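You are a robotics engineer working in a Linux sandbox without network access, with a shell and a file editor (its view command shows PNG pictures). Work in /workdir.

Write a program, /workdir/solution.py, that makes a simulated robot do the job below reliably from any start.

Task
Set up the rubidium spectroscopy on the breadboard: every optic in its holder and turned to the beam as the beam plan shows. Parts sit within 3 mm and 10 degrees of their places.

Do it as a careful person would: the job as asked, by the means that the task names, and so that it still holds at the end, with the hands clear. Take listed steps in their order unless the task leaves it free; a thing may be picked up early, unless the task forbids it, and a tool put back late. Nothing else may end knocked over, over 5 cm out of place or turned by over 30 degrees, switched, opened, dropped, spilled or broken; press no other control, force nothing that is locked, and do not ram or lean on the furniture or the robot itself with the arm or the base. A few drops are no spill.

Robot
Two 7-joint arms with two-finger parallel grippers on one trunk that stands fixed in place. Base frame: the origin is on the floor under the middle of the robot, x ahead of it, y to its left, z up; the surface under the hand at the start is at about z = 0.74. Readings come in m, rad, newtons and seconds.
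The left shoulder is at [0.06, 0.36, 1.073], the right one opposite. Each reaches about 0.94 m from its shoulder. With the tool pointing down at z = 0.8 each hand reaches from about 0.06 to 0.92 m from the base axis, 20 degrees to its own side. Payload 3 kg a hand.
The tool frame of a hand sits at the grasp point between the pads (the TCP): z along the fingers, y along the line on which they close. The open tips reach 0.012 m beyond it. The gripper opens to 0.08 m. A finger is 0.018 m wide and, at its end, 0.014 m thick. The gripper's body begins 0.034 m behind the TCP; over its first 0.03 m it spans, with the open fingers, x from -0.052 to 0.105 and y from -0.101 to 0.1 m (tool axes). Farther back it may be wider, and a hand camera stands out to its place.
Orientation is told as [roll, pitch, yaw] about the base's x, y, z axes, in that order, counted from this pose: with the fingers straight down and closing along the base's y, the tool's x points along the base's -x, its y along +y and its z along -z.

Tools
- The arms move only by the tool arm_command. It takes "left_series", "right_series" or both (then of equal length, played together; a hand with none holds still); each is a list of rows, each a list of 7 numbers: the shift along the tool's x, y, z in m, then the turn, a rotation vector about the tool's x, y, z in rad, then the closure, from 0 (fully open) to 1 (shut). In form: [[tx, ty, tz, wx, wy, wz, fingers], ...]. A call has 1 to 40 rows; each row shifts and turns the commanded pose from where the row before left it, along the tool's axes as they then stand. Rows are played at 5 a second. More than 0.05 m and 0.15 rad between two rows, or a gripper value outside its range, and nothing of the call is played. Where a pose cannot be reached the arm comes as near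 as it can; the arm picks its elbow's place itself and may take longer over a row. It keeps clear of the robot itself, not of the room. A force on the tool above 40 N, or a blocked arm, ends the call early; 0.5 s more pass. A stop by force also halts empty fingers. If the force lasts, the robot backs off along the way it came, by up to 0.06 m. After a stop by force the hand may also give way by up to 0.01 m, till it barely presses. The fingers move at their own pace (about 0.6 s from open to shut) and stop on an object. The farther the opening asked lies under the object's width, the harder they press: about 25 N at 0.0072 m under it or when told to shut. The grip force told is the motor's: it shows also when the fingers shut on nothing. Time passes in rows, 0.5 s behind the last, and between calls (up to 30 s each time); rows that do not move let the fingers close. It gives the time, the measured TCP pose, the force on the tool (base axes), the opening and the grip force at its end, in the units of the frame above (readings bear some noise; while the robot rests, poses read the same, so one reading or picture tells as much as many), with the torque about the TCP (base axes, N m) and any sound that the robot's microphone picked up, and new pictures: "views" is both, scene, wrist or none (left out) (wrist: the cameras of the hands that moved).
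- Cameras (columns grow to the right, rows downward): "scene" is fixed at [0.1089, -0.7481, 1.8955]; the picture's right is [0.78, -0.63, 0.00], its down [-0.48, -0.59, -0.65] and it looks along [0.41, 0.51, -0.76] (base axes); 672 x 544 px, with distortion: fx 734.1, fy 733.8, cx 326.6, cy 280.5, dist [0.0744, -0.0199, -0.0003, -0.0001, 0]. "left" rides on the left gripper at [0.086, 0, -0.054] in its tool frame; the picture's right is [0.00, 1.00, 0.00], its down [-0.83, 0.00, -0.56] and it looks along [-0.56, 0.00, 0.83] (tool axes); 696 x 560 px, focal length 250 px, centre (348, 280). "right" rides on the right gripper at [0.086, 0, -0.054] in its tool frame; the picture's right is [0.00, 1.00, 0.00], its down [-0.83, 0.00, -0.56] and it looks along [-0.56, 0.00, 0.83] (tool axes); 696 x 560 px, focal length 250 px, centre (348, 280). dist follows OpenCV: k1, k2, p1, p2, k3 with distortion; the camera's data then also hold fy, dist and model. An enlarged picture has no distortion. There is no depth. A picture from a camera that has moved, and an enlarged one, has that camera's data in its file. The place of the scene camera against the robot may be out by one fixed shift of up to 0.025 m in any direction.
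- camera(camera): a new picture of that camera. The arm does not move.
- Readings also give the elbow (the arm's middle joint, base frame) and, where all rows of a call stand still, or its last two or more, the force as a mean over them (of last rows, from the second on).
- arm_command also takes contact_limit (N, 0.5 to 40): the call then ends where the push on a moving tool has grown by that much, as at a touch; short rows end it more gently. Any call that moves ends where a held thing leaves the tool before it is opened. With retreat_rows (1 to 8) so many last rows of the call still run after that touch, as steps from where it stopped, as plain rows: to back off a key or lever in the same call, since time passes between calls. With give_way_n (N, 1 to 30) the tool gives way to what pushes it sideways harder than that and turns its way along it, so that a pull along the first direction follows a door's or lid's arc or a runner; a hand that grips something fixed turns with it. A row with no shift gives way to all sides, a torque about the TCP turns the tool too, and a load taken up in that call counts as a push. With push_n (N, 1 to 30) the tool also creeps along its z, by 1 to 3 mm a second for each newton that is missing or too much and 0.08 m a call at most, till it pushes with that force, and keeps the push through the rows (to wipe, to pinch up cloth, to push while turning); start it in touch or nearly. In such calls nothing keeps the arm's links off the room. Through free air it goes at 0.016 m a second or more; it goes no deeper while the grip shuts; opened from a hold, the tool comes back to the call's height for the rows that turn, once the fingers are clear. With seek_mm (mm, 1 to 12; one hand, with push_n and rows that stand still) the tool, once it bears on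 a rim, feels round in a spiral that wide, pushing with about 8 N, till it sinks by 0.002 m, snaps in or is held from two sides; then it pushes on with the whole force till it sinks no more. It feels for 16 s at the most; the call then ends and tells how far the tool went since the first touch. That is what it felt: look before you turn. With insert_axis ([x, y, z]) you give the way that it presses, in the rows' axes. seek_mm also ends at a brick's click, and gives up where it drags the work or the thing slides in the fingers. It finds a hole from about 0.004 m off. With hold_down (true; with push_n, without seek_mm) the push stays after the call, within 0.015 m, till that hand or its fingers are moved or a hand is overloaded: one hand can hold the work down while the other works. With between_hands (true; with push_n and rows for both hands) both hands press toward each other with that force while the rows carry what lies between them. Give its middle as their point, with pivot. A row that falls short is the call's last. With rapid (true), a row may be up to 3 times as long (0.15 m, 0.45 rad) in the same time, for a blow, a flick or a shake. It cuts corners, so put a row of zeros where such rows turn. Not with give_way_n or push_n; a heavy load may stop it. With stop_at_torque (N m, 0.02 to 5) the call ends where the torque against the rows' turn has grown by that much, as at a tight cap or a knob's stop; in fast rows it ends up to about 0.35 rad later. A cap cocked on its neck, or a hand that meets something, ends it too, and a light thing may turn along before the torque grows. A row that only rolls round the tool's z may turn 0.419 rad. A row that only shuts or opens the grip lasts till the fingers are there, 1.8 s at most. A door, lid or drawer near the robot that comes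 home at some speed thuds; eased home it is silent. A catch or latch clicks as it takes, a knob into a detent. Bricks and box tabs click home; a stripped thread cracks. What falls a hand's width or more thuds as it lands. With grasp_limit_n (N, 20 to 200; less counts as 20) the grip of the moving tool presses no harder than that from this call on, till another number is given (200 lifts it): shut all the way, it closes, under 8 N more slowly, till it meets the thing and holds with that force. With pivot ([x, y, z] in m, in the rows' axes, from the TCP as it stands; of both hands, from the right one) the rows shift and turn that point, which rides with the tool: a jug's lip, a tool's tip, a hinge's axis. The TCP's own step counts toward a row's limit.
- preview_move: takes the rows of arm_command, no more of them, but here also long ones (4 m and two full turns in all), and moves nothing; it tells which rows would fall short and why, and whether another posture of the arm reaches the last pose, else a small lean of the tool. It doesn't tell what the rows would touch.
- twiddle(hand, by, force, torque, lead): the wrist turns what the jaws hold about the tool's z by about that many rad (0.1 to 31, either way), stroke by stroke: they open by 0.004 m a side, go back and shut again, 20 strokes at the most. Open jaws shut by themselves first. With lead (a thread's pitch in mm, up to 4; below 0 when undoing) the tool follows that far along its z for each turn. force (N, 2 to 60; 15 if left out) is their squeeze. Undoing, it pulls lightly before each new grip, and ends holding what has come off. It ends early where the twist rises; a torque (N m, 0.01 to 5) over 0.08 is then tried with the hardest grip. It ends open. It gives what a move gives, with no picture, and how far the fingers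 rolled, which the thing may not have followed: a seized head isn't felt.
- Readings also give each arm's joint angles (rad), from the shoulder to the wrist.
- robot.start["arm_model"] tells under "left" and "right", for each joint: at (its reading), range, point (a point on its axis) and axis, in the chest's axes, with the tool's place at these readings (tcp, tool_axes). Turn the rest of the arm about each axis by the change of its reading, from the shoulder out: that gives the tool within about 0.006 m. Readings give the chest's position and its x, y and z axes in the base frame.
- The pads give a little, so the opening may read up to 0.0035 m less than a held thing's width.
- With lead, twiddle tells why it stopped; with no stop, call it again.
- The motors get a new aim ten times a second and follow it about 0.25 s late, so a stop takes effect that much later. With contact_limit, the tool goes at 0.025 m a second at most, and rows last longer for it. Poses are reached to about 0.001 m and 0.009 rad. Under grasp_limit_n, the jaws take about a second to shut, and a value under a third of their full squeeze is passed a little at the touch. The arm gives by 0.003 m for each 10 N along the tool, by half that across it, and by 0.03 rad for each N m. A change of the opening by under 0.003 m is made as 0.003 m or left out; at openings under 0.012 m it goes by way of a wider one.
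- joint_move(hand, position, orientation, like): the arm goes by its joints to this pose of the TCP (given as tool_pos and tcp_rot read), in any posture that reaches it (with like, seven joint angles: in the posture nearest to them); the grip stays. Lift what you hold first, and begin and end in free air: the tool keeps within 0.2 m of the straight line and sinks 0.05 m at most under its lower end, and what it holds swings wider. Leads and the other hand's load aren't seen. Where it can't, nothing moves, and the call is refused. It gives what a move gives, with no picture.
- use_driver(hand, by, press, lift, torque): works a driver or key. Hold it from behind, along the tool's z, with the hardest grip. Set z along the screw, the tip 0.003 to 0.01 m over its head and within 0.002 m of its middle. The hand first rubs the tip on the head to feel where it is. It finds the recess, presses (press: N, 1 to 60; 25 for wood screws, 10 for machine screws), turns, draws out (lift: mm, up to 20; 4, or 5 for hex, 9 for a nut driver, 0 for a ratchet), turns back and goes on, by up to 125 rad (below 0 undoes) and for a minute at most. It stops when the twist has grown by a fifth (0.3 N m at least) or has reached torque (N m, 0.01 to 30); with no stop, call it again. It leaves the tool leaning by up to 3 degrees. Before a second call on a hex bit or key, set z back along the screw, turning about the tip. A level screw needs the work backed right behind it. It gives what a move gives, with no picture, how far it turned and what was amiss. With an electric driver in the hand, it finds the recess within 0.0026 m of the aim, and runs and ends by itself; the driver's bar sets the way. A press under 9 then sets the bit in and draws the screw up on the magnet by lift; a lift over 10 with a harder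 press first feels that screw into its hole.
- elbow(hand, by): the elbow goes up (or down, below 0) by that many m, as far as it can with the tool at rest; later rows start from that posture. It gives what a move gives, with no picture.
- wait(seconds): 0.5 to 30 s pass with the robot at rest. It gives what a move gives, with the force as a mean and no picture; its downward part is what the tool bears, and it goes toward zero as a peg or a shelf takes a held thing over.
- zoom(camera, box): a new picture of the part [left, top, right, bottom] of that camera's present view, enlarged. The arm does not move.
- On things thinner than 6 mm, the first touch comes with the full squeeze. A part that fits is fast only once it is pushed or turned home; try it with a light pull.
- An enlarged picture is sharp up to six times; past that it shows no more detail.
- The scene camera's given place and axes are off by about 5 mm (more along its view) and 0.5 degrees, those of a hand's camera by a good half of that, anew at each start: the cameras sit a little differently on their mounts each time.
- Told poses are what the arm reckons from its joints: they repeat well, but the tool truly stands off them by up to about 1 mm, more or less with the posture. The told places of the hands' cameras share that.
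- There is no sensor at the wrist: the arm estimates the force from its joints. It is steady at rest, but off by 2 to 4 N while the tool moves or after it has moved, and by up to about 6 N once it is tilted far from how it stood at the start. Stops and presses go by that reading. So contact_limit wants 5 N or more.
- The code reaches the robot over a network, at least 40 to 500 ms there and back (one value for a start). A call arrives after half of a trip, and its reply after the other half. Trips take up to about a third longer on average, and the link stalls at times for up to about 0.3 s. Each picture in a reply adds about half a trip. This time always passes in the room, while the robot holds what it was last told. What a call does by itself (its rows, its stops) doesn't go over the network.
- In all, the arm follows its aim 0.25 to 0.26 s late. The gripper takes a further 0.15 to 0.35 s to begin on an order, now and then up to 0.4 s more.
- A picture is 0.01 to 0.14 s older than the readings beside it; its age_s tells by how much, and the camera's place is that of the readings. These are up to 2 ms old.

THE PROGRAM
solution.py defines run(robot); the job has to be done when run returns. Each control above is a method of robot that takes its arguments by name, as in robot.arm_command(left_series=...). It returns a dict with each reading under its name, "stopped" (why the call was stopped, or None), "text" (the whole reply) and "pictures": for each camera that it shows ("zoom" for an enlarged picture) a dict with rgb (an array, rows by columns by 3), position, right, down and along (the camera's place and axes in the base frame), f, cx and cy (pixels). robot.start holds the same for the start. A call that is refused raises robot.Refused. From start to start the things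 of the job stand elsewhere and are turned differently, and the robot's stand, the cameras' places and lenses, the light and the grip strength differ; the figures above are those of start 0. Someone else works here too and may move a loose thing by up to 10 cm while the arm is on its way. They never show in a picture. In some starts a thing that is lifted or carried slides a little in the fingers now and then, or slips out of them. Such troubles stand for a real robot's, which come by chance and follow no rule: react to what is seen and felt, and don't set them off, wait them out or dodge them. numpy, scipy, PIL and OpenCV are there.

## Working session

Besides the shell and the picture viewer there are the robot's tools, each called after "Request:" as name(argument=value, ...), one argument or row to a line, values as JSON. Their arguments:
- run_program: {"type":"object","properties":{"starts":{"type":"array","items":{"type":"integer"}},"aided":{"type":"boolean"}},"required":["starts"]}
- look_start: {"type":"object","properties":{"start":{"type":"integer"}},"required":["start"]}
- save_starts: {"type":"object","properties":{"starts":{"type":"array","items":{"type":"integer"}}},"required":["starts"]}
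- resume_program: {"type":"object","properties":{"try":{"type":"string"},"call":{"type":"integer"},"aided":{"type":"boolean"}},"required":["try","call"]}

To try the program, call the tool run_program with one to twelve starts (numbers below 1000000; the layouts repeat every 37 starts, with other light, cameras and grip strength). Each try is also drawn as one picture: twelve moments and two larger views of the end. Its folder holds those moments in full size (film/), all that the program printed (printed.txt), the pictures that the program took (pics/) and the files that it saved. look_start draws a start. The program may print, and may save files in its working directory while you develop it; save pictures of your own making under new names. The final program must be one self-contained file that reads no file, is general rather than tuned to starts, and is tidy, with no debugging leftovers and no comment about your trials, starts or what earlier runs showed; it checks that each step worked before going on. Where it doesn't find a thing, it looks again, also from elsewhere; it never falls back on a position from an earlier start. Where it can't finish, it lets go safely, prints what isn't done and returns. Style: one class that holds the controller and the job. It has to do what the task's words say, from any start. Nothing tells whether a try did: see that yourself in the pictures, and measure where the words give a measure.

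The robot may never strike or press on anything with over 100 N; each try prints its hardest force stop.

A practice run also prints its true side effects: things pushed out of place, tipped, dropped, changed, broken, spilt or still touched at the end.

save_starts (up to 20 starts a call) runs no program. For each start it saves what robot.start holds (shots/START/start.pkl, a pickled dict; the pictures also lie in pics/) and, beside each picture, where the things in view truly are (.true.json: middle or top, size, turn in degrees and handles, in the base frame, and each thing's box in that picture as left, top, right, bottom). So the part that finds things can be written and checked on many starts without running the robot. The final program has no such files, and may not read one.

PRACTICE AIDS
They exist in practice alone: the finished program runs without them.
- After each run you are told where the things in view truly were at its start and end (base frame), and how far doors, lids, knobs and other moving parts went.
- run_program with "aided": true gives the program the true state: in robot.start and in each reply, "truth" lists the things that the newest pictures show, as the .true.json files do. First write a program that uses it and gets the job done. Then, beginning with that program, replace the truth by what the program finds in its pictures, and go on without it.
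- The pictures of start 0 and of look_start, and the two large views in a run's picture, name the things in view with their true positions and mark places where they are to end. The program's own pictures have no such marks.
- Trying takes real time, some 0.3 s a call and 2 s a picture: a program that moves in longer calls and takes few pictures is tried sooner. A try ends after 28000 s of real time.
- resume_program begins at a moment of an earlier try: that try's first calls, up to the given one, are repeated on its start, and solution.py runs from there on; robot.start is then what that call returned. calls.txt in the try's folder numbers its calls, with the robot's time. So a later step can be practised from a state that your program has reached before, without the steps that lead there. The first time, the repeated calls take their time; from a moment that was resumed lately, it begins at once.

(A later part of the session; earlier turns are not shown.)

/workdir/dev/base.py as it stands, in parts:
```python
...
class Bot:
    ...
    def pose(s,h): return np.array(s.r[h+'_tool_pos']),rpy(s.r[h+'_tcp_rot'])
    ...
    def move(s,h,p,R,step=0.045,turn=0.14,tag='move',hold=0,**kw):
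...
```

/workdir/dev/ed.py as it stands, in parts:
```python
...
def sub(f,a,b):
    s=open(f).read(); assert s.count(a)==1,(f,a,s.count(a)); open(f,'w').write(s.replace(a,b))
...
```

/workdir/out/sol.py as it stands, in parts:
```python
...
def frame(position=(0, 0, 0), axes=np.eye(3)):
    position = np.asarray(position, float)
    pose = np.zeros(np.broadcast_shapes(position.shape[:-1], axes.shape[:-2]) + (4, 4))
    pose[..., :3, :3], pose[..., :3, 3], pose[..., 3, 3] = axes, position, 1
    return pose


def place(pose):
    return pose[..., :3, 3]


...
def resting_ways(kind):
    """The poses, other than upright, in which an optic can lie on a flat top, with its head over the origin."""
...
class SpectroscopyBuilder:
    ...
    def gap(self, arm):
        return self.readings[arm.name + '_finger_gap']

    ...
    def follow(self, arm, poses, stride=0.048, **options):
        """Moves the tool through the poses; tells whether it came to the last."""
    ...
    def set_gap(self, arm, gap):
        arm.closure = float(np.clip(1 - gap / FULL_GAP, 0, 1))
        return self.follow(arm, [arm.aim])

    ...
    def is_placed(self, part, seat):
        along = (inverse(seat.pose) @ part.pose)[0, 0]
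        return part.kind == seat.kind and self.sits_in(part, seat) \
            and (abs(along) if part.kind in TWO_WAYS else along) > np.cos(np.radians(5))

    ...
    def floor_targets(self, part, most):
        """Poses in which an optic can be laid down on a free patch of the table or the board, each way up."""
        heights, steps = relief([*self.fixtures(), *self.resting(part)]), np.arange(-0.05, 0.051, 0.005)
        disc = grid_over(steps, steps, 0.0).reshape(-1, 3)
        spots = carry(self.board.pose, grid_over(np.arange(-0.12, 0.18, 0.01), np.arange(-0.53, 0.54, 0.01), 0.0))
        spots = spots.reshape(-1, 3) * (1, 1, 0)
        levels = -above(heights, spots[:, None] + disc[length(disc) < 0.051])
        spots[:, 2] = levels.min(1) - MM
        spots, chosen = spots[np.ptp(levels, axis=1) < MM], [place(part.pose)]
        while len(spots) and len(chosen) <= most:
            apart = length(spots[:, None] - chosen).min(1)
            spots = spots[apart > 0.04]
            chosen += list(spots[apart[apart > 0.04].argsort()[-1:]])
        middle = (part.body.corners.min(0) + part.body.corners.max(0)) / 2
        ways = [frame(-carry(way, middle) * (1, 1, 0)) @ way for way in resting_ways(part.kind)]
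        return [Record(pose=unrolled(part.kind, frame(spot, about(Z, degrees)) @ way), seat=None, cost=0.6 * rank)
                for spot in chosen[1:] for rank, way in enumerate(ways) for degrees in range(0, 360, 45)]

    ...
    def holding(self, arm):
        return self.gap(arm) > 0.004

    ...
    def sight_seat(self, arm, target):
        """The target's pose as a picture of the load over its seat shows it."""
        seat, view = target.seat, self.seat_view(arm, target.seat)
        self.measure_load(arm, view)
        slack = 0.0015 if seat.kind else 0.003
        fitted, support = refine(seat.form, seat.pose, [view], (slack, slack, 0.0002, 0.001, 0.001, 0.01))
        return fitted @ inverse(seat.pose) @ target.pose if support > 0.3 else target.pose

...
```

```bash
cd /workdir && cat src/g_steps.py; cat dev/hook.py; cat dev/ed.py dev/st.py dev/mk.sh dev/res.sh
```

```text
    # ------------------------------------------------------------ taking

    def creep(self, arm, *poses):
        """Moves slowly and stops at a touch."""
        return self.follow(arm, poses, contact_limit=8)

    def still_as_known(self, views, point, *but):
        """Are the things round a point where they were? If not, they are found again."""
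        places = self.surprises(views, point, *but)
        if places:
            self.look_again(places[:2])
        return not places

    def remeasure(self, move, views):
        """Fits the optic in close views and gives the move adjusted to that, or None."""
        part = move.part
        if not self.refit(part, views) or self.doubted(part, self.clues(part, views[-1:])):
            self.look_again([carry(part.pose, part.body.centre)])
            return None
        if any(self.is_placed(part, seat) for seat in self.holders):
            return None
        for ways, more in (([move.way], 0.7), (None, 1.5)):
            option = self.best_move(part, [move.target], self.resting(part), move.cost + more, arms=[move.arm], ways=ways)
            if option:
                return option
        return None

    def inspect(self, move):
        """Looks at an optic from the side and from right over it; gives the move, with the hand over it, or None."""
        arm, part = move.arm, move.part
        self.free_hand(arm)
        centre, grasp = carry(part.pose, part.body.centre), part.pose @ move.hold
        eyes, views = [place(self.lifted(arm, grasp) @ CAMERA)], []
        for _ in range(1 if part.pose[2, 2] > 0.99 else 2):
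            views.append(self.look_at(arm, centre, eyes, grasp))
            eyes.append(place(views[-1].pose))
        move = self.still_as_known(views, centre, part) and self.remeasure(move, views)
        for _ in range(3):
            if not move:
                break
            grasp, goal = part.pose @ move.hold, move.target.pose @ move.hold
            if not self.in_reach(arm, [grasp, goal]):
                self.refused.append((arm.side, move.target.pose @ move.way.pose if self.in_reach(arm, [grasp])
                                     else part.pose @ move.way.pose))
                break
            if not self.come_over(arm, grasp):
                self.refused.append((arm.side, part.pose @ move.way.pose))
                self.untangle(arm)
                break
            self.set_gap(arm, move.gap)
            tips = carry(grasp, np.array(list(product((-0.01, 0.01), (-0.055, 0.055), [0.012]))))
            clearance = carry(part.pose, part.body.corners)[:, 2].max() + 0.012 - tips[:, 2].min()
            if not self.creep(arm, frame(Z * min(clearance, arm.aim[2, 3] - grasp[2, 3])) @ grasp):
                self.mishap(move)
                break
            views.append(self.picture(arm))
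            way, move = move.way, self.still_as_known(views[-1:], centre, part) and self.remeasure(move, views)
            if move and move.way is way:
                return move
        return None

    def mishap(self, move):
        """After a bump or an empty grip: looks again, and all over the bench if this grasp has failed before."""
        self.look_again([carry(move.part.pose, move.part.body.centre)],
                        self.among(self.failed, move.arm, move.part.pose @ move.way.pose))

    def take(self, planned):
        """Inspects and grips an optic; gives the move as made, or None. A grasp that fails twice is given up."""
        grasp = planned.part.pose @ planned.way.pose
        move = self.inspect(planned)
        if move and self.grip(move):
            return move
        (self.refused if self.among(self.failed, planned.arm, grasp) else self.failed).append((planned.arm.side, grasp))
        return None

    def grip(self, move):
        """Goes down round the optic and shuts the fingers; tells whether they hold it."""
        arm, grasp = move.arm, move.part.pose @ move.hold
        self.vouched = []
        if abs(self.gap(arm) - move.gap) > 0.002:
            self.set_gap(arm, move.gap)
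        self.creep(arm, frame(Z * (arm.aim[2, 3] - grasp[2, 3])) @ grasp, grasp)
        off = place(inverse(self.tool(arm)) @ grasp)
        if length(off) < 0.003:
            self.set_gap(arm, 0)
            if -0.004 < self.gap(arm) - move.way.width < 0.004:
                arm.load, arm.hold = move.part, frame(off * (1, 0, 1)) @ inverse(move.hold)
                return True
            self.set_gap(arm, max(move.gap, self.gap(arm) + 0.008))
        self.mishap(move)
        return False

    def drag(self, move):
        """Presses the fingertips lightly on an optic and draws it along."""
        arm, centre = move.arm, carry(move.part.pose, move.part.body.centre)
        self.free_hand(arm)
        if not (self.in_reach(arm, [move.tool]) and self.come_over(arm, move.tool)):
            self.refused.append((arm.side, move.tool))
            self.untangle(arm)
        elif self.still_as_known([self.picture(arm)], centre):
            self.set_gap(arm, 0)
            if not self.creep(arm, frame(-Z * 0.008) @ move.tool) and arm.aim[2, 3] - move.tool[2, 3] < 0.005:
                pressed = frame(-Z * 0.002) @ arm.aim
                self.follow(arm, [pressed, frame(move.shift) @ pressed], contact_limit=16)
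            self.free_hand(arm)
            self.vouched = []
            self.look_again([centre + move.shift / 2])

    # ------------------------------------------------------------ putting

    def holding(self, arm):
        return self.gap(arm) > 0.004

    def measure_load(self, arm, view, seat=None):
        """Fits the optic in the fingers, where it may have slid or swung; tells how well the fit is borne out."""
        body, pose, axes = arm.load.body, view.tool @ arm.hold, axes_of(view.tool)
        view = Record(**{**vars(view), 'open': view.past_hand.copy()})
        if seat and seat.kind != 'cell':
            paint(view.open, view, seat.pose, seat.form.solids, 0)
        fits = [refine(body, pose, [view], (0.002, 0.0005, 0.001, 0.02, 0.06, 0.03), axes=axes)]
        starts = [nudged(pose, np.r_[axes @ (x, 0, z), axes[:, 1] * swung], place(view.tool))
                  for x, z, swung in product((-0.005, 0, 0.005), (0, 0.005, 0.01), (-0.2, 0, 0.2))]
        if arm.load.kind in ROUND_HEADS:
            starts += list(rolled(arm.load.kind, fits[0][0], [-15, -10, -5, 5, 10, 15]))
        for start in starts:
            fitted, support = refine(body, start, [view], (0.004, 0.0005, 0.004, 0.02, 0.2, 0.03), axes=axes)
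            fits.append((fitted, support - (0.07 if seat else 0.04)))
        fitted, support = max(fits, key=lambda fit: fit[1])
        arm.hold = inverse(view.tool) @ fitted
        return support

    def seat_view(self, arm, seat):
        """An enlarged picture of the load and its seat."""
        rim = carry(seat.pose, seat.form.corners[seat.form.corners[:, 2] > -0.02])
        return self.close_up(arm, np.r_[rim, carry(arm.aim @ arm.hold, arm.load.body.corners)])

    def sight_seat(self, arm, target):
        """The target's pose as a picture of the load over its seat shows it."""
        seat, view = target.seat, self.seat_view(arm, target.seat)
        self.measure_load(arm, view)
        slack = 0.0015 if seat.kind else 0.003
        fitted, support = refine(seat.form, seat.pose, [view], (slack, slack, 0.0002, 0.001, 0.001, 0.01))
        return fitted @ inverse(seat.pose) @ target.pose if support > 0.3 else target.pose

    def push_home(self, arm, goal, rim):
        """Goes slowly past a seat's rim, feeling for the bore if a post stops there; tells if it met the bottom."""
        arm.aim = self.tool(arm)
        past = self.creep(arm, frame(Z * (arm.aim[2, 3] - goal[2, 3])) @ goal, frame(Z * (rim + 0.004)) @ goal) \
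            and self.follow(arm, [frame(Z * (rim - 0.006)) @ goal], 0.0015, contact_limit=10)
        if not past and self.holding(arm) and arm.load.kind != 'cell' and abs(arm.aim[2, 3] - goal[2, 3] - rim) < 0.006:
            self.follow(arm, [arm.aim] * 2, push_n=10, seek_mm=4, insert_axis=[float(v) for v in -arm.aim[2, :3]])
            arm.aim = self.tool(arm)
        left = arm.aim[2, 3] - goal[2, 3]
        if not self.holding(arm) or left > rim - 0.004:
            return False
        return not self.follow(arm, [frame(-Z * (left + 0.008)) @ arm.aim], 0.002, contact_limit=8)

    def lower(self, arm, target):
        """Lowers the load into a seat or onto a top; tells whether it got all the way."""
        goal, seat = target.pose @ inverse(arm.hold), target.seat
        if seat is None:
            self.creep(arm, self.lifted(arm, goal), frame(-Z * MM) @ goal)
            return self.holding(arm) and self.tool(arm)[2, 3] - goal[2, 3] < 0.004
        rim = seat.form.corners[:, 2].max() - arm.load.body.corners[:, 2].min()
        hover = frame(Z * (rim + 0.01))
        if not self.creep(arm, self.lifted(arm, goal), hover @ goal):
            return False
        for _ in range(3):
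            sighted = self.sight_seat(arm, target)
            goal = sighted @ inverse(arm.hold)
            bears = self.push_home(arm, goal, rim)
            if not self.holding(arm):
                break
            self.measure_load(arm, self.seat_view(arm, seat), seat)
            pose = self.tool(arm) @ arm.hold
            off = place(pose) - place(sighted)
            if bears and abs(off[2]) < 0.003 and length(off) < 0.006 and self.is_level(arm.load.kind, pose):
                return True
            self.follow(arm, [frame(Z * (place(hover @ goal) - place(arm.aim))) @ arm.aim], 0.006)
        return False

    def release(self, move):
        """Opens the fingers, rises and looks at what was put down."""
        arm, part = move.arm, move.part
        arm.load, part.pose, self.vouched = None, unrolled(part.kind, move.target.pose), []
        self.set_gap(arm, move.gap)
        self.free_hand(arm)
        meant, there = part.pose, self.refit(part, [self.picture(arm)])
        shift = length(carry(part.pose, part.body.corners) - carry(meant, part.body.corners)).max()
        part.pose = meant
        if not there or shift > 0.004:
            self.look_again([carry(part.pose, part.body.centre)])

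    def with_load(self, move, failed):
        """The move as the optic now sits in the fingers: to its target, else to a spare seat or a free patch."""
        arm, part, width = move.arm, move.part, move.way.width
        holds = np.array([inverse(arm.hold)] * 2)
        way = Record(pose=holds[0], width=width, dislike=0, holds=holds, gaps=np.array([move.gap, width + 0.005]),
                     costs=np.array([0.0, 1.0]))
        for choices in (lambda: [move.target], lambda: self.spare_targets(part), lambda: self.floor_targets(part, 20)):
            targets = [target for target in choices() if all(length(place(target.pose) - spot) > 0.005 for spot in failed)]
            option = self.best_move(part, targets, self.resting(), LIMITS[-1], arms=[arm], ways=[way])
            if option:
                return option
        return None

    def deliver(self, move):
        """Carries the optic to its target and puts it there; if that fails, somewhere safe."""
        arm, way, failed = move.arm, move.way, []
        for _ in range(6):
            goal = move.target.pose @ inverse(arm.hold)
            arrived = self.come_over(arm, goal)
            if not self.holding(arm):
                break
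            if not arrived:
                self.refused += [(arm.side, goal), (arm.side, move.target.pose @ way.pose)]
            view = self.picture(arm)
            if self.measure_load(arm, view) < 0.2:
                break
            calm = self.still_as_known([view], place(goal))
            target, move = move.target, self.with_load(move, failed)
            if not (move and self.holding(arm)):
                break
            if calm and move.target is target:
                if self.lower(arm, target):
                    self.release(move)
                    return
                if not self.holding(arm):
                    break
                failed.append(place(target.pose))
                self.look_again([place(target.pose)], len(failed) == 2)
        self.let_go(arm)
        self.look_again([np.r_[place(arm.aim)[:2], BOARD_TOP]])

    def let_go(self, arm):
        """Sets down whatever the hand still holds on the nearest free patch, and opens the fingers."""
        if arm.load and self.holding(arm):
            spots = [place(target.pose) for target in self.floor_targets(arm.load, 40)]
            spot = min(spots, default=place(arm.aim),
                       key=lambda spot: length(spot - place(arm.aim)) + length(spot - arm.shoulder))
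            self.travel(arm, frame(spot, axes_of(arm.aim)))
            if self.holding(arm):
                self.creep(arm, frame(Z * (TABLE_TOP - arm.aim[2, 3])) @ arm.aim)
        if arm.load:
            self.forget(arm.load)
            self.set_gap(arm, self.gap(arm) + 0.015)
            arm.load = None
        self.rise(arm)

    # ------------------------------------------------------------ the whole job

    def check_board(self):
        """Measures every optic on the board once more, each from several sides."""
        views = []
        for x, y in ((0.05, 0.15), (0.03, 0.03), (-0.03, -0.14)):
            views += self.look_round(carry(self.board.pose, np.array([x, y, 0.06])))
        self.update(views, place(self.board.pose), 0.25)
        self.look_again([])
        for part in self.parts:
            part.stuck = None

    def build(self):
        self.survey()
        self.look_again([])
        checked = False
        for _ in range(MOST_MOVES):
            move = self.next_move()
            if move is None and checked:
                break
            checked = move is None
            if move is None:
                self.check_board()
            elif move.way is None:
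                move.part.moved += 1
                self.drag(move)
            elif move := self.take(move):
                move.part.moved += 1
                self.deliver(move)

    def run(self):
        try:
            self.build()
        except (self.robot.Refused, RuntimeError) as trouble:
            print('Stopped early:', trouble)
        for arm in self.arms:
            self.let_go(arm)
            self.retire(arm)
        done = [index for index, seat in enumerate(self.holders) if any(self.is_placed(p, seat) for p in self.parts)]
        left = [kind for index, (kind, *_) in enumerate(PLAN) if index not in done]
        print('Not in place: ' + ', '.join(left) if left else 'All optics are in place.')


def run(robot):
    SpectroscopyBuilder(robot).run()


# ======== DEV HOOK (not part of the final file)
import pickle as _pk, time as _tm, traceback as _tb, os as _os
_NAMES={'rubidium vapour cell':'cell','mirror mount':'mirror','green lens holder':'lens','red beam collimator':'collimator','beam dump':'dump','orange photodiode':'photodiode','white iris':'iris','purple filter holder':'filter','splitter cube':'cube','blue waveplate':'blue waveplate','yellow waveplate':'yellow waveplate'}
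_LIMIT=3600
class _Watch(Exception): pass
class _Rec:
    def __init__(s,robot,keep=True):
        s.r=robot; s.start=robot.start; s.Refused=robot.Refused; s.n=0; s.truth=[]; s.clock=0; s.pics=0
        s.f=open('calls.pkl','wb') if keep else None; s.dump('start',{},robot.start); s.out=open('log.txt','w') if keep else None; s.t0=_tm.time()
    def dump(s,name,kw,r):
        if isinstance(r,dict):
            if r.get('truth'): s.truth=r['truth']
            s.clock=r.get('clock',s.clock); s.pics+=len(r.get('pictures') or {})
            if s.f: r={**r,'pictures':{k:{**p,'rgb':cv2.imencode('.png',p['rgb'],[cv2.IMWRITE_PNG_COMPRESSION,1])[1]} for k,p in (r.get('pictures') or {}).items()}}
        if s.f: _pk.dump((name,kw,r),s.f); s.f.flush()
    def say(s,*a):
        line=f'[{s.n} {s.clock:.0f}s {_tm.time()-s.t0:.0f}r] '+' '.join(map(str,a))
        if s.out: s.out.write(line+'\n'); s.out.flush()
        else: print(line,flush=True)
    def __getattr__(s,name):
        def call(**kw):
            s.n+=1
            if s.f and _tm.time()-s.t0>_LIMIT: raise _Watch()
            try: r=getattr(s.r,name)(**kw)
            except s.Refused as e: s.dump(name,kw,str(e)); s.say('REFUSED',name,e); raise
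            s.dump(name,kw,r)
            if r.get('stopped') and 'contact_limit' not in kw: s.say('STOPPED',name,r['stopped'])
            if name=='preview_move' and 'every row is in reach' not in r['text']: s.say('PREVIEW',r['text'][:300].replace('\n',' '))
            for l in r.get('text','').split('\n'):
                if 'heard' in l or 'sound' in l: s.say('TEXT',l[:300])
            return r
        return call
def _v(v,k=1e3): return '('+' '.join(f'{x*k:.1f}' for x in v)+')'
class _Dev(SpectroscopyBuilder):
    def say(s,*a): s.robot.say(*a)
    def err(s,kind,pose):
        T=[t for t in s.robot.truth if _NAMES.get(t['name'])==kind]
        if not T: return ''
        cs=SHAPES[kind].corners; cs=cs[cs[:,2]<{'iris':.077,'dump':.069}.get(kind,1)]; c=carry(pose,(cs.min(0)+cs.max(0))/2)
        t=min(T,key=lambda t:length(c-t['centre'])); m=180 if kind in TWO_WAYS else 360
        yaw=(np.degrees(np.arctan2(pose[1,0],pose[0,0]))-t['yaw']+m/2)%m-m/2
        return f"ERR{_v(c-t['centre'])} y{yaw:.0f} t{np.degrees(np.arccos(np.clip(pose[2,2],-1,1))):.0f}/{t['tilt']}"
    def next_move(s):
        if s.robot.f: _pk.dump((s.robot.n,dict(mounts=[a.mount for a in s.arms],board=s.board.pose,furn=[(f.side,len(f.body.solids)==1,f.pose) for f in s.furniture],parts=[(p.kind,p.pose) for p in s.parts])),open('states.pkl','ab'))
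        t=_tm.time(); m=super().next_move()
        if m:
            s.count=getattr(s,'count',0)+1
            if s.count>45: raise _Watch()
            if m.way is None: s.say(f"DRAG {m.part.kind} {m.arm.name} lean{np.degrees(lean_of(axes_of(m.tool))):.0f} at{_v(place(m.tool))} by{_v(m.shift)} t{_tm.time()-t:.0f}"); return m
            seat=m.target.seat; to='floor' if seat is None else 'HOME' if seat.kind==m.part.kind else 'holder' if seat.kind else 'socket'
            s.say(f"MOVE {m.part.kind}>{to} {m.arm.name} c{m.cost:.1f} w{m.way.width*1e3:.0f} g{m.gap*1e3:.0f} lean{np.degrees(lean_of(axes_of(m.part.pose@m.hold))):.0f}/{np.degrees(lean_of(axes_of(m.target.pose@m.hold))):.0f} from{_v(place(m.part.pose))} t{_tm.time()-t:.0f}")
        return m
    def take_stock(s,views):
        super().take_stock(views); s.say('STOCK board',_v(place(s.board.pose)),'missing',s.missing(),[f'{p.kind[:4]}{p.score*100:.0f}' for p in s.parts],[f'{f.score:.2f}' for f in s.furniture])
    def remeasure(s,move,views):
        old=move.part.pose; r=super().remeasure(move,views); p=move.part
        s.say('  meas',len(views),'shift',_v(place(p.pose)-place(old)),s.err(p.kind,p.pose),f'c{r.cost:.1f}' if r else 'NONE'); return r
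    def doubted(s,part,clues):
        r=super().doubted(part,clues)
        if r: s.say('  DOUBT',part.kind,len(clues),f'{rate(part.kind,part.pose[None],clues,0.002)[0]:.2f}',s.err(part.kind,part.pose))
        return r
    def refit(s,part,views):
        g=settle(part.kind,part.pose,s.clues(part,views)); r=super().refit(part,views)
        if not r or g.score+g.support<0.45: s.say('  WEAK' if r else '  GONE',part.kind,len(views),f'sc{g.score:.2f} sup{g.support:.2f}',s.err(part.kind,part.pose))
        return r
    def look_again(s,points,everywhere=False):
        if points: s.say('  LOOK AGAIN',[_v(p) for p in points],everywhere)
        old={id(p):p.pose for p in s.parts}; keep=list(s.parts); super().look_again(points,everywhere)
        for p in s.resting():
            if id(p) not in old or length(place(p.pose)-place(old[id(p)]))>0.002: s.say('   now',p.kind,_v(place(p.pose)),f'up{p.pose[2,2]:.2f} s{p.score:.2f}','new' if id(p) not in old else 'shifted',s.err(p.kind,p.pose))
        if s.missing(): s.say('   MISSING',s.missing())
    def grip(s,move):
        r=super().grip(move); s.say('  grip',r,f'gap{s.gap(move.arm)*1e3:.1f} F{s.readings[move.arm.name+"_grip_force"]}'); return r
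    def mishap(s,move):
        s.say('  MISHAP',_v(place(s.tool(move.arm))-place(move.part.pose@move.hold)),f'gap{s.gap(move.arm)*1e3:.1f}',s.readings['stopped']); super().mishap(move)
    def measure_load(s,arm,view,seat=None):
        old=arm.hold; r=super().measure_load(arm,view,seat); c=arm.load.body.head
        s.say('  load',f's{r:.2f} d',_v(carry(arm.hold,c)-carry(old,c)),_v(turn_of(axes_of(arm.hold)@axes_of(old).T),57.3),f'gap{s.gap(arm)*1e3:.1f}',s.err(arm.load.kind,view.tool@arm.hold)); return r
    def sight_seat(s,arm,target):
        r=super().sight_seat(arm,target); s.say('  seat',_v(place(r)-place(target.pose))); s.goal=r@inverse(arm.hold); return r
    def creep(s,arm,*poses):
        r=super().creep(arm,*poses)
        if not r: s.say('  touch',_v(place(s.tool(arm))-place(poses[-1])),'F',s.readings[arm.name+'_contact_force'],str(s.readings['stopped'])[:40])
        return r
    def follow(s,arm,poses,stride=0.048,**kw):
        r=super().follow(arm,poses,stride,**kw)
        if 'seek_mm' in kw: s.say('  SEEK',_v(place(s.tool(arm))-place(poses[-1])),str(s.readings['stopped'])[28:70])
        return r
    def push_home(s,arm,goal,rim):
        r=super().push_home(arm,goal,rim); s.say('  home' if r else '  NOT HOME',_v(place(s.tool(arm))-place(goal)),'F',s.readings[arm.name+'_contact_force']); return r
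    def come_over(s,arm,tool):
        r=super().come_over(arm,tool)
        if not r: s.say('  NO ROOM',arm.name,_v(place(s.tool(arm))-place(s.lifted(arm,tool))),s.readings[arm.name+'_joint angles'])
        return r
    def lower(s,arm,target):
        r=super().lower(arm,target)
        if not r: s.say('  LOWER FAILED')
        return r
    def release(s,move):
        super().release(move); s.say('  put',s.err(move.part.kind,move.part.pose))
    def untangle(s,arm): s.say('  UNTANGLE',arm.name,_v(place(s.tool(arm)))); super().untangle(arm)
    def let_go(s,arm):
        if arm.load: s.say('  LET GO',arm.load.kind,f'gap{s.gap(arm)*1e3:.1f}',_v(place(s.tool(arm))))
        super().let_go(arm)
    def check_board(s):
        super().check_board()
        for seat in s.holders:
            ps=[p for p in s.parts if p.kind==seat.kind]
            if ps:
                p=min(ps,key=lambda p:length(place(p.pose)-place(seat.pose))); o=inverse(seat.pose)@p.pose; m=180 if p.kind in TWO_WAYS else 360
                s.say('  check',p.kind,_v(place(p.pose)-place(seat.pose)),f'y{(np.degrees(np.arctan2(o[1,0],o[0,0]))+m/2)%m-m/2:.1f}',s.is_placed(p,seat),s.err(p.kind,p.pose))
def run(robot,keep=True):
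    r=_Rec(robot,keep)
    try: _Dev(r).run()
    except Exception: r.say(_tb.format_exc()); print(_tb.format_exc()[-700:])
    print('calls',r.n,'pics',r.pics,'clock',r.clock,'real',round(_tm.time()-r.t0),'MB',__import__('resource').getrusage(0).ru_maxrss//1024)
c,d,e,f,g,h=['/workdir/'+x for x in ('src/c_vision.py','src/d_grasp.py','src/e_job.py','src/f_steps.py','src/g_steps.py','dev/hook.py')]
a_,b_='/workdir/src/a_geometry.py','/workdir/src/b_models.py'
def sub(f,a,b):
    s=open(f).read(); assert s.count(a)==1,(f,a,s.count(a)); open(f,'w').write(s.replace(a,b))
def between(f,a,b,new):
    s=open(f).read(); assert s.count(a)==1,(a,s.count(a)); i=s.index(a); j=s.index(b,i+1) if b else len(s); open(f,'w').write(s[:i]+new+s[j:])
# state(run,n): builder as it was at call n; views(b,run,ns)
from replay import *
from solh import _NAMES
def pack(b): return dict(mounts=[a.mount for a in b.arms],board=b.board.pose,furn=[(f.side,len(f.body.solids)==1,f.pose) for f in b.furniture],parts=[(p.kind,p.pose) for p in b.parts])
def state(run,n=0):
    fn=f'/workdir/runs/{run}/states.pkl'
    if not os.path.exists(fn):
        class K(recorded(run)._Dev):
            def next_move(s): raise Done('survey')
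        pickle.dump((0,pack(replay(run,999,K))),open(fn,'wb'))
    S=None
    with open(fn,'rb') as f:
        while True:
            try: k,s=pickle.load(f)
            except EOFError: break
            if S is None or k<=n: S=s
    class R:
        class Refused(Exception): pass
        def say(s,*a): print(*a)
    r=R(); r.start=decode(next(calls(run))[2]); r.truth=[]; r.f=None; b=Dev(r)
    for a,m in zip(b.arms,S['mounts']): a.mount=m
    b.board=Record(body=BOARD,pose=S['board']); b.furnish([Record(body=CARD if c else STANDS[sd],pose=P,side=sd) for sd,c,P in S['furn']])
    b.parts=[Record(kind=k,body=SHAPES[k],pose=P,moved=0,handy=None,stuck=None,score=0) for k,P in S['parts']]
    return b
def views(b,run,ns):
    V=[]
    for n,(name,kw,rep) in enumerate(calls(run)):
        if isinstance(rep,dict):
            if 'left_tool_pos' in rep: b.readings=rep
            if rep.get('truth'): b.robot.truth=rep['truth']
            if n in ns and rep['pictures']:
                k,p=list(decode(rep)['pictures'].items())[0]; V.append(b.view_of([a for a in b.arms if a.name==kw['camera']][0],p)); V[-1].n=n
        if n>=max(ns): return V
def lying_pose(kind,t):
    "rough"
    return None
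def show(V,things,size=330,pad=0.06):
    ims=[]
    for v in V:
        c,d=project(v,carry(things[0][1],things[0][0].centre)); h=pad*v.f/d; k=size/(2*h); off=c-h
        im=cv2.warpAffine(rgb_of(v),np.array([[k,0,(.5-off[0])*k-.5],[0,k,(.5-off[1])*k-.5]]),(size,size))
        for (body,P),col in zip(things,((0,255,0),(255,0,0),(255,255,0))): dr(v,body,P,im,k,col,off)
        ims.append(im)
    sheet(ims,min(len(ims),4),name='/workdir/out/a.png')
#!/bin/bash
# mk.sh [final] : builds solution.py with (default) or without the dev hook
cd /workdir; dev/build.sh
if [ "$1" = final ]; then cp out/sol.py solution.py; else cat out/sol.py dev/hook.py > solution.py; fi
python -m py_compile solution.py && python -m pyflakes out/sol.py 2>/dev/null; wc -l solution.py
#!/bin/bash
# res.sh RUN CALL MOVES "kinds tuple"
cd /workdir; dev/build.sh; (cat out/sol.py dev/hook.py; echo "RUN,CALL,MOVES,ONLY='$1',$2,$3,${4:-()}"; cat dev/res_hook.py) > solution.py
```

```bash
cd /workdir/dev && cat > /tmp/p1.py <<'EOF'
from ed import *
# 1
sub(g,"""        if any(self.is_placed(part, seat) for seat in self.holders):
            return None
        for ways""","""        if move.target.seat and self.is_placed(part, move.target.seat):
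            return None
        for ways""")
# 2
sub(g,"""    def holding(self, arm):
        return self.gap(arm) > 0.004
""","""    def holding(self, arm):
        \"\"\"Is the load still between the fingers? If it was felt to leave, they first get time to shut.\"\"\"
        if 'left the tool' in str(self.readings['stopped']):
            self.set_gap(arm, 0)
        return self.gap(arm) > 0.004
""")
# 3
sub(g,"""        for _ in range(3):
            sighted = self.sight_seat(arm, target)
            goal""","""        slide = 0.0
        for _ in range(4 if seat.kind == 'cell' else 3):
            sighted = self.sight_seat(arm, target) @ frame(X * slide)
            goal""")
sub(g,"""                return True
            self.follow(arm, [frame(Z * (place(hover""","""                return True
            if seat.kind == 'cell':
                slide -= 0.0012 * np.sign(pose[2, 0])
            self.follow(arm, [frame(Z * (place(hover""")
# 5
sub(f,"""for way in resting_ways(part.kind)]
        return""","""for way in resting_ways(part.kind) if way[2, 2] > -0.5]
        return""")
EOF
python /tmp/p1.py; cd ..; dev/build.sh; grep -rn "left the tool" runs/016_start12/*.txt | head -3; cat dev/build.sh dev/replay.py dev/call.py dev/pic.py dev/t20.py
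```

```text
runs/016_start12/log.txt:34:[114 233s 585r] STOPPED arm_command stopped in row 4 (left hand): the held thing left the tool; the commanded pose is now the measured one
runs/016_start12/log.txt:166:[560 1049s 2044r] STOPPED arm_command stopped in row 8 (left hand): the held thing left the tool; the commanded pose is now the measured one
#!/bin/bash
cd /workdir; cat src/*.py > out/sol.py
"""replay(run, until): runs the current program against a recorded try; stops at call `until` (or at the first mismatch)."""
import sys,pickle,os,time; sys.path[:0]=['/workdir/out','/workdir/dev']
os.system('cd /workdir; dev/build.sh; cat out/sol.py dev/hook.py > out/solh.py')
import solh
from solh import *
from solh import _Dev as Dev,_Rec as Rec,_v as vv_
from sheet import sheet
def calls(run):
    with open(f'/workdir/runs/{run}/calls.pkl','rb') as f:
        while True:
            try: yield pickle.load(f)
            except EOFError: return
def decode(r):
    if isinstance(r,dict): r={**r,'pictures':{k:{**p,'rgb':cv2.imdecode(p['rgb'],1)} for k,p in r['pictures'].items()}}
    return r
class Done(BaseException): pass
class Tape:
    class Refused(Exception): pass
    def __init__(s,run,until): s.it=calls(run); s.start=decode(next(s.it)[2]); s.n=0; s.until=until
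    def __getattr__(s,name):
        def call(**kw):
            if s.n>=s.until: raise Done('until')
            s.n+=1; nm,k,r=next(s.it)
            if nm!=name: raise Done(f'mismatch at {s.n}: {name} vs {nm}')
            if isinstance(r,str): raise s.Refused(r)
            return decode(r)
        return call
def recorded(run):
    import importlib.util as u
    sp=u.spec_from_file_location('rec',f'/workdir/runs/{run}/solution.py'); m=u.module_from_spec(sp); sp.loader.exec_module(m); return m
def replay(run,until,cls=None):
    b=(cls or Dev)(Rec(Tape(run,until),False))
    try: b.run()
    except Done as e: print('DONE',e)
    return b
def dr(v,b,P,im,k=1,col=(0,255,0),off=(0,0)):
    pts,ac,rim=outline(b,carry(inverse(P),place(v.pose)),1500); px,d=project(v,carry(P,pts))
    for p in px[d>0.02]: cv2.circle(im,tuple(np.round(((p-off+.5)*k-.5)*16).astype(int)),10,col,-1,cv2.LINE_AA,4)
def rgb_of(v): return np.clip(np.exp(v.log)-14,0,255).astype(np.uint8).copy()
import sys,pickle,numpy as np
run=sys.argv[1]; want=list(map(int,sys.argv[2:]))
with open(f'/workdir/runs/{run}/calls.pkl','rb') as f:
    for n in range(max(want)+1):
        nm,kw,r=pickle.load(f)
        if n in want:
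            side='left' if 'left_series' in kw or kw.get('camera')=='left' or kw.get('hand')=='left' else 'right'
            print(n,nm,{k:(len(v) if 'series' in k else v) for k,v in kw.items()})
            if isinstance(r,dict):
                print('   ',r.get(side+'_tool_pos'),r.get(side+'_tcp_rot'),r.get(side+'_joint angles'),r.get(side+'_finger_gap'),r.get('stopped'))
                print('   ',[l[:400] for l in r['text'].split('\n') if not l.startswith(('left_','right_','chest','clock','truth'))][:3])
            else: print(r)
# pic.py run n1 n2 ... : contact sheet of the pictures of these calls
import sys,pickle,cv2,numpy as np
sys.path.insert(0,'/workdir/dev')
run=sys.argv[1]; want=list(map(int,sys.argv[2:])); ims=[]
with open(f'/workdir/runs/{run}/calls.pkl','rb') as f:
    for n in range(max(want)+1):
        nm,kw,r=pickle.load(f)
        if n in want:
            for k,p in r['pictures'].items():
                im=cv2.resize(cv2.imdecode(p['rgb'],1),(696,560))[...,::-1].copy(); cv2.putText(im,f'{n} {k}',(5,20),0,.7,(0,0,255),2); ims.append(im)
while len(ims)%2: ims.append(ims[0]*0)
cv2.imwrite('/workdir/out/a.png',np.vstack([np.hstack(ims[i:i+2]) for i in range(0,len(ims),2)]))
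from st import *
import sys
def topmap(b,k=1):
    h=relief([*b.fixtures(),*b.resting()]); c=place(b.board.pose)
    x0,y0=((c[:2]-MAP_CORNER)/MM).astype(int); sub=h[x0-230:x0+300,max(y0-400,0):y0+400]
    im=cv2.applyColorMap(np.clip((sub-0.74)/0.11*255,0,255).astype(np.uint8),cv2.COLORMAP_TURBO)[::-1,::-1].copy()
    return cv2.resize(im,None,fx=1.5,fy=1.5)
if __name__=='__main__':
    b=state(sys.argv[1],int(sys.argv[2]))
    cv2.imwrite('/workdir/out/a.png',topmap(b))Traceback (most recent call last):
  File "/tmp/p1.py", line 1, in <module>
    from ed import *
ModuleNotFoundError: No module named 'ed'
```

```bash
cd /workdir && ls runs | tail -20; ls runs/016_start15; cat runs/016_start15/log.txt | cut -c1-220 | head -30; head -40 runs/016_start15/calls.txt | cut -c1-120
```

```text
010_start1
011_start1
012_start1
013_start1
013_start2
013_start4
013_start6
014_start0
014_start3
014_start7
014_start8
015_start8
016_start10
016_start11
016_start12
016_start13
016_start14
016_start15
016_start5
016_start9
calls.pkl
calls.txt
film
film.png
log.txt
pics
printed.txt
solution.py
states.pkl
[30 41s 249r] STOCK board (734.7 8.7 753.0) missing ['yellow waveplate'] ['coll58', 'phot52', 'lens55', 'cube45', 'filt39', 'blue37', 'cell38', 'mirr45', 'mirr43', 'mirr42', 'mirr40', 'dump47', 'iris42'] ['0.39', '0.43',
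[60 114s 352r] STOCK board (734.7 8.7 753.0) missing ['yellow waveplate'] ['coll58', 'phot52', 'lens55', 'cube45', 'filt39', 'blue37', 'cell38', 'mirr45', 'mirr43', 'mirr42', 'mirr40', 'dump47', 'iris42'] ['0.39', '0.42'
[90 173s 440r] STOCK board (734.7 8.7 753.0) missing ['yellow waveplate'] ['coll58', 'phot52', 'lens55', 'cube45', 'filt39', 'blue37', 'cell38', 'mirr45', 'mirr43', 'mirr42', 'mirr40', 'dump47', 'iris42'] ['0.39', '0.43'
[90 173s 440r]    MISSING ['yellow waveplate']
[90 173s 446r] MOVE iris>HOME left c1.4 w38 g52 lean21/21 from(879.9 213.2 740.1) t6
[93 202s 473r]   meas 1 shift (0.3 0.5 -0.0) ERR(0.1 -1.2 0.1) y-1 t0/0 c1.4
[98 206s 479r]   meas 2 shift (0.0 -0.2 0.4) ERR(0.1 -1.3 0.4) y-1 t0/0 c1.4
[100 212s 486r]   grip True gap36.1 F24.2
[103 215s 495r]   load s0.58 d (-0.4 -0.3 0.1) (0.3 0.3 0.1) gap36.1 ERR(0.0 -2.7 1.4) y-0 t0/0
[105 220s 505r]   load s0.69 d (-0.0 -0.4 0.1) (-0.3 0.2 0.3) gap36.1 ERR(0.3 -1.7 0.9) y-1 t0/1
[105 220s 505r]   seat (0.3 -0.6 -0.0)
[108 227s 516r]   home (-0.6 0.2 0.3) F [-0.1, -0.2, 1.1]
[109 227s 518r]   load s0.70 d (0.2 -0.1 -0.1) (-0.2 0.2 0.1) gap36.1 ERR(0.2 -1.8 0.7) y-1 t0/0
[113 232s 525r]   put ERR(-0.2 -1.4 0.0) y-1 t0/0
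[113 232s 527r] MOVE cube>socket left c1.9 w34 g49 lean0/0 from(704.8 126.6 754.1) t2
[115 236s 533r]   meas 1 shift (-0.0 -0.0 -0.2) ERR(-0.3 -1.4 1.4) y-0 t0/0 c1.9
[120 241s 540r]   meas 2 shift (0.3 0.1 -0.2) ERR(0.0 -1.4 1.2) y-0 t0/0 c1.9
[122 245s 545r]   grip True gap33.6 F23.6
[125 250s 557r]   load s0.59 d (0.1 -0.6 0.1) (-0.2 0.2 -0.5) gap33.6 ERR(-0.4 -1.1 0.4) y0 t0/0
[127 255s 569r]   load s0.63 d (-0.1 -0.3 0.1) (-0.1 0.0 -0.1) gap33.6 ERR(-0.3 -1.4 1.0) y1 t0/0
[127 255s 569r]   seat (0.3 -0.2 -0.0)
[130 262s 580r]   home (-0.1 1.3 1.0) F [1.2, 1.8, -1.0]
[131 262s 582r]   load s0.57 d (0.2 -0.0 0.2) (-0.2 1.8 0.3) gap33.6 ERR(-0.2 -0.8 -0.0) y0 t2/1
[135 266s 591r]   put ERR(-0.9 -0.8 0.4) y0 t0/0
[135 266s 593r] MOVE lens>socket left c0.7 w38 g52 lean15/15 from(797.1 13.8 753.3) t2
[137 274s 602r]   meas 1 shift (0.5 -0.4 -0.0) ERR(0.4 -1.5 0.1) y-0 t0/0 c0.9
[142 279s 608r]   meas 2 shift (0.0 0.1 0.2) ERR(0.5 -1.4 0.3) y-0 t0/0 c0.9
[144 284s 615r]   grip True gap36.3 F24.1
[147 290s 627r]   load s0.65 d (-0.9 -0.5 0.1) (-0.6 -0.7 0.0) gap36.3 ERR(0.8 -0.1 -0.1) y0 t1/1
[149 295s 638r]   load s0.74 d (-0.2 -0.4 -0.0) (-0.6 0.4 -0.1) gap36.3 ERR(0.4 -0.4 0.3) y0 t1/1
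1 3.4 s arm_command
2 5.4 s arm_command
3 5.4 s camera
4 7.5 s arm_command
5 7.6 s camera
6 9.4 s arm_command
7 9.5 s camera
8 12.4 s arm_command
9 12.5 s camera
10 15.3 s arm_command
11 15.4 s camera
12 18.4 s arm_command
13 18.5 s camera
14 20.5 s arm_command
15 20.6 s camera
16 24.1 s arm_command
17 26.3 s arm_command
18 26.3 s camera
19 28.4 s arm_command
20 28.5 s camera
21 30.1 s arm_command
22 30.2 s camera
23 33.2 s arm_command
24 33.3 s camera
25 36.1 s arm_command
26 36.2 s camera
27 39.1 s arm_command
28 39.2 s camera
29 41.3 s arm_command
30 41.3 s camera
31 75.5 s arm_command
32 77.3 s arm_command
33 77.3 s camera
34 79.5 s arm_command
35 79.5 s camera
36 81.3 s arm_command
37 81.3 s camera
38 84.3 s arm_command
39 84.4 s camera
40 87.3 s arm_command
```

```bash
cd /workdir/dev && PYTHONPATH=. python /tmp/p1.py; cd ..; dev/build.sh; python dev/pic.py 016_start15 20 22 24 26 28 30
```

```text
(no output)
```

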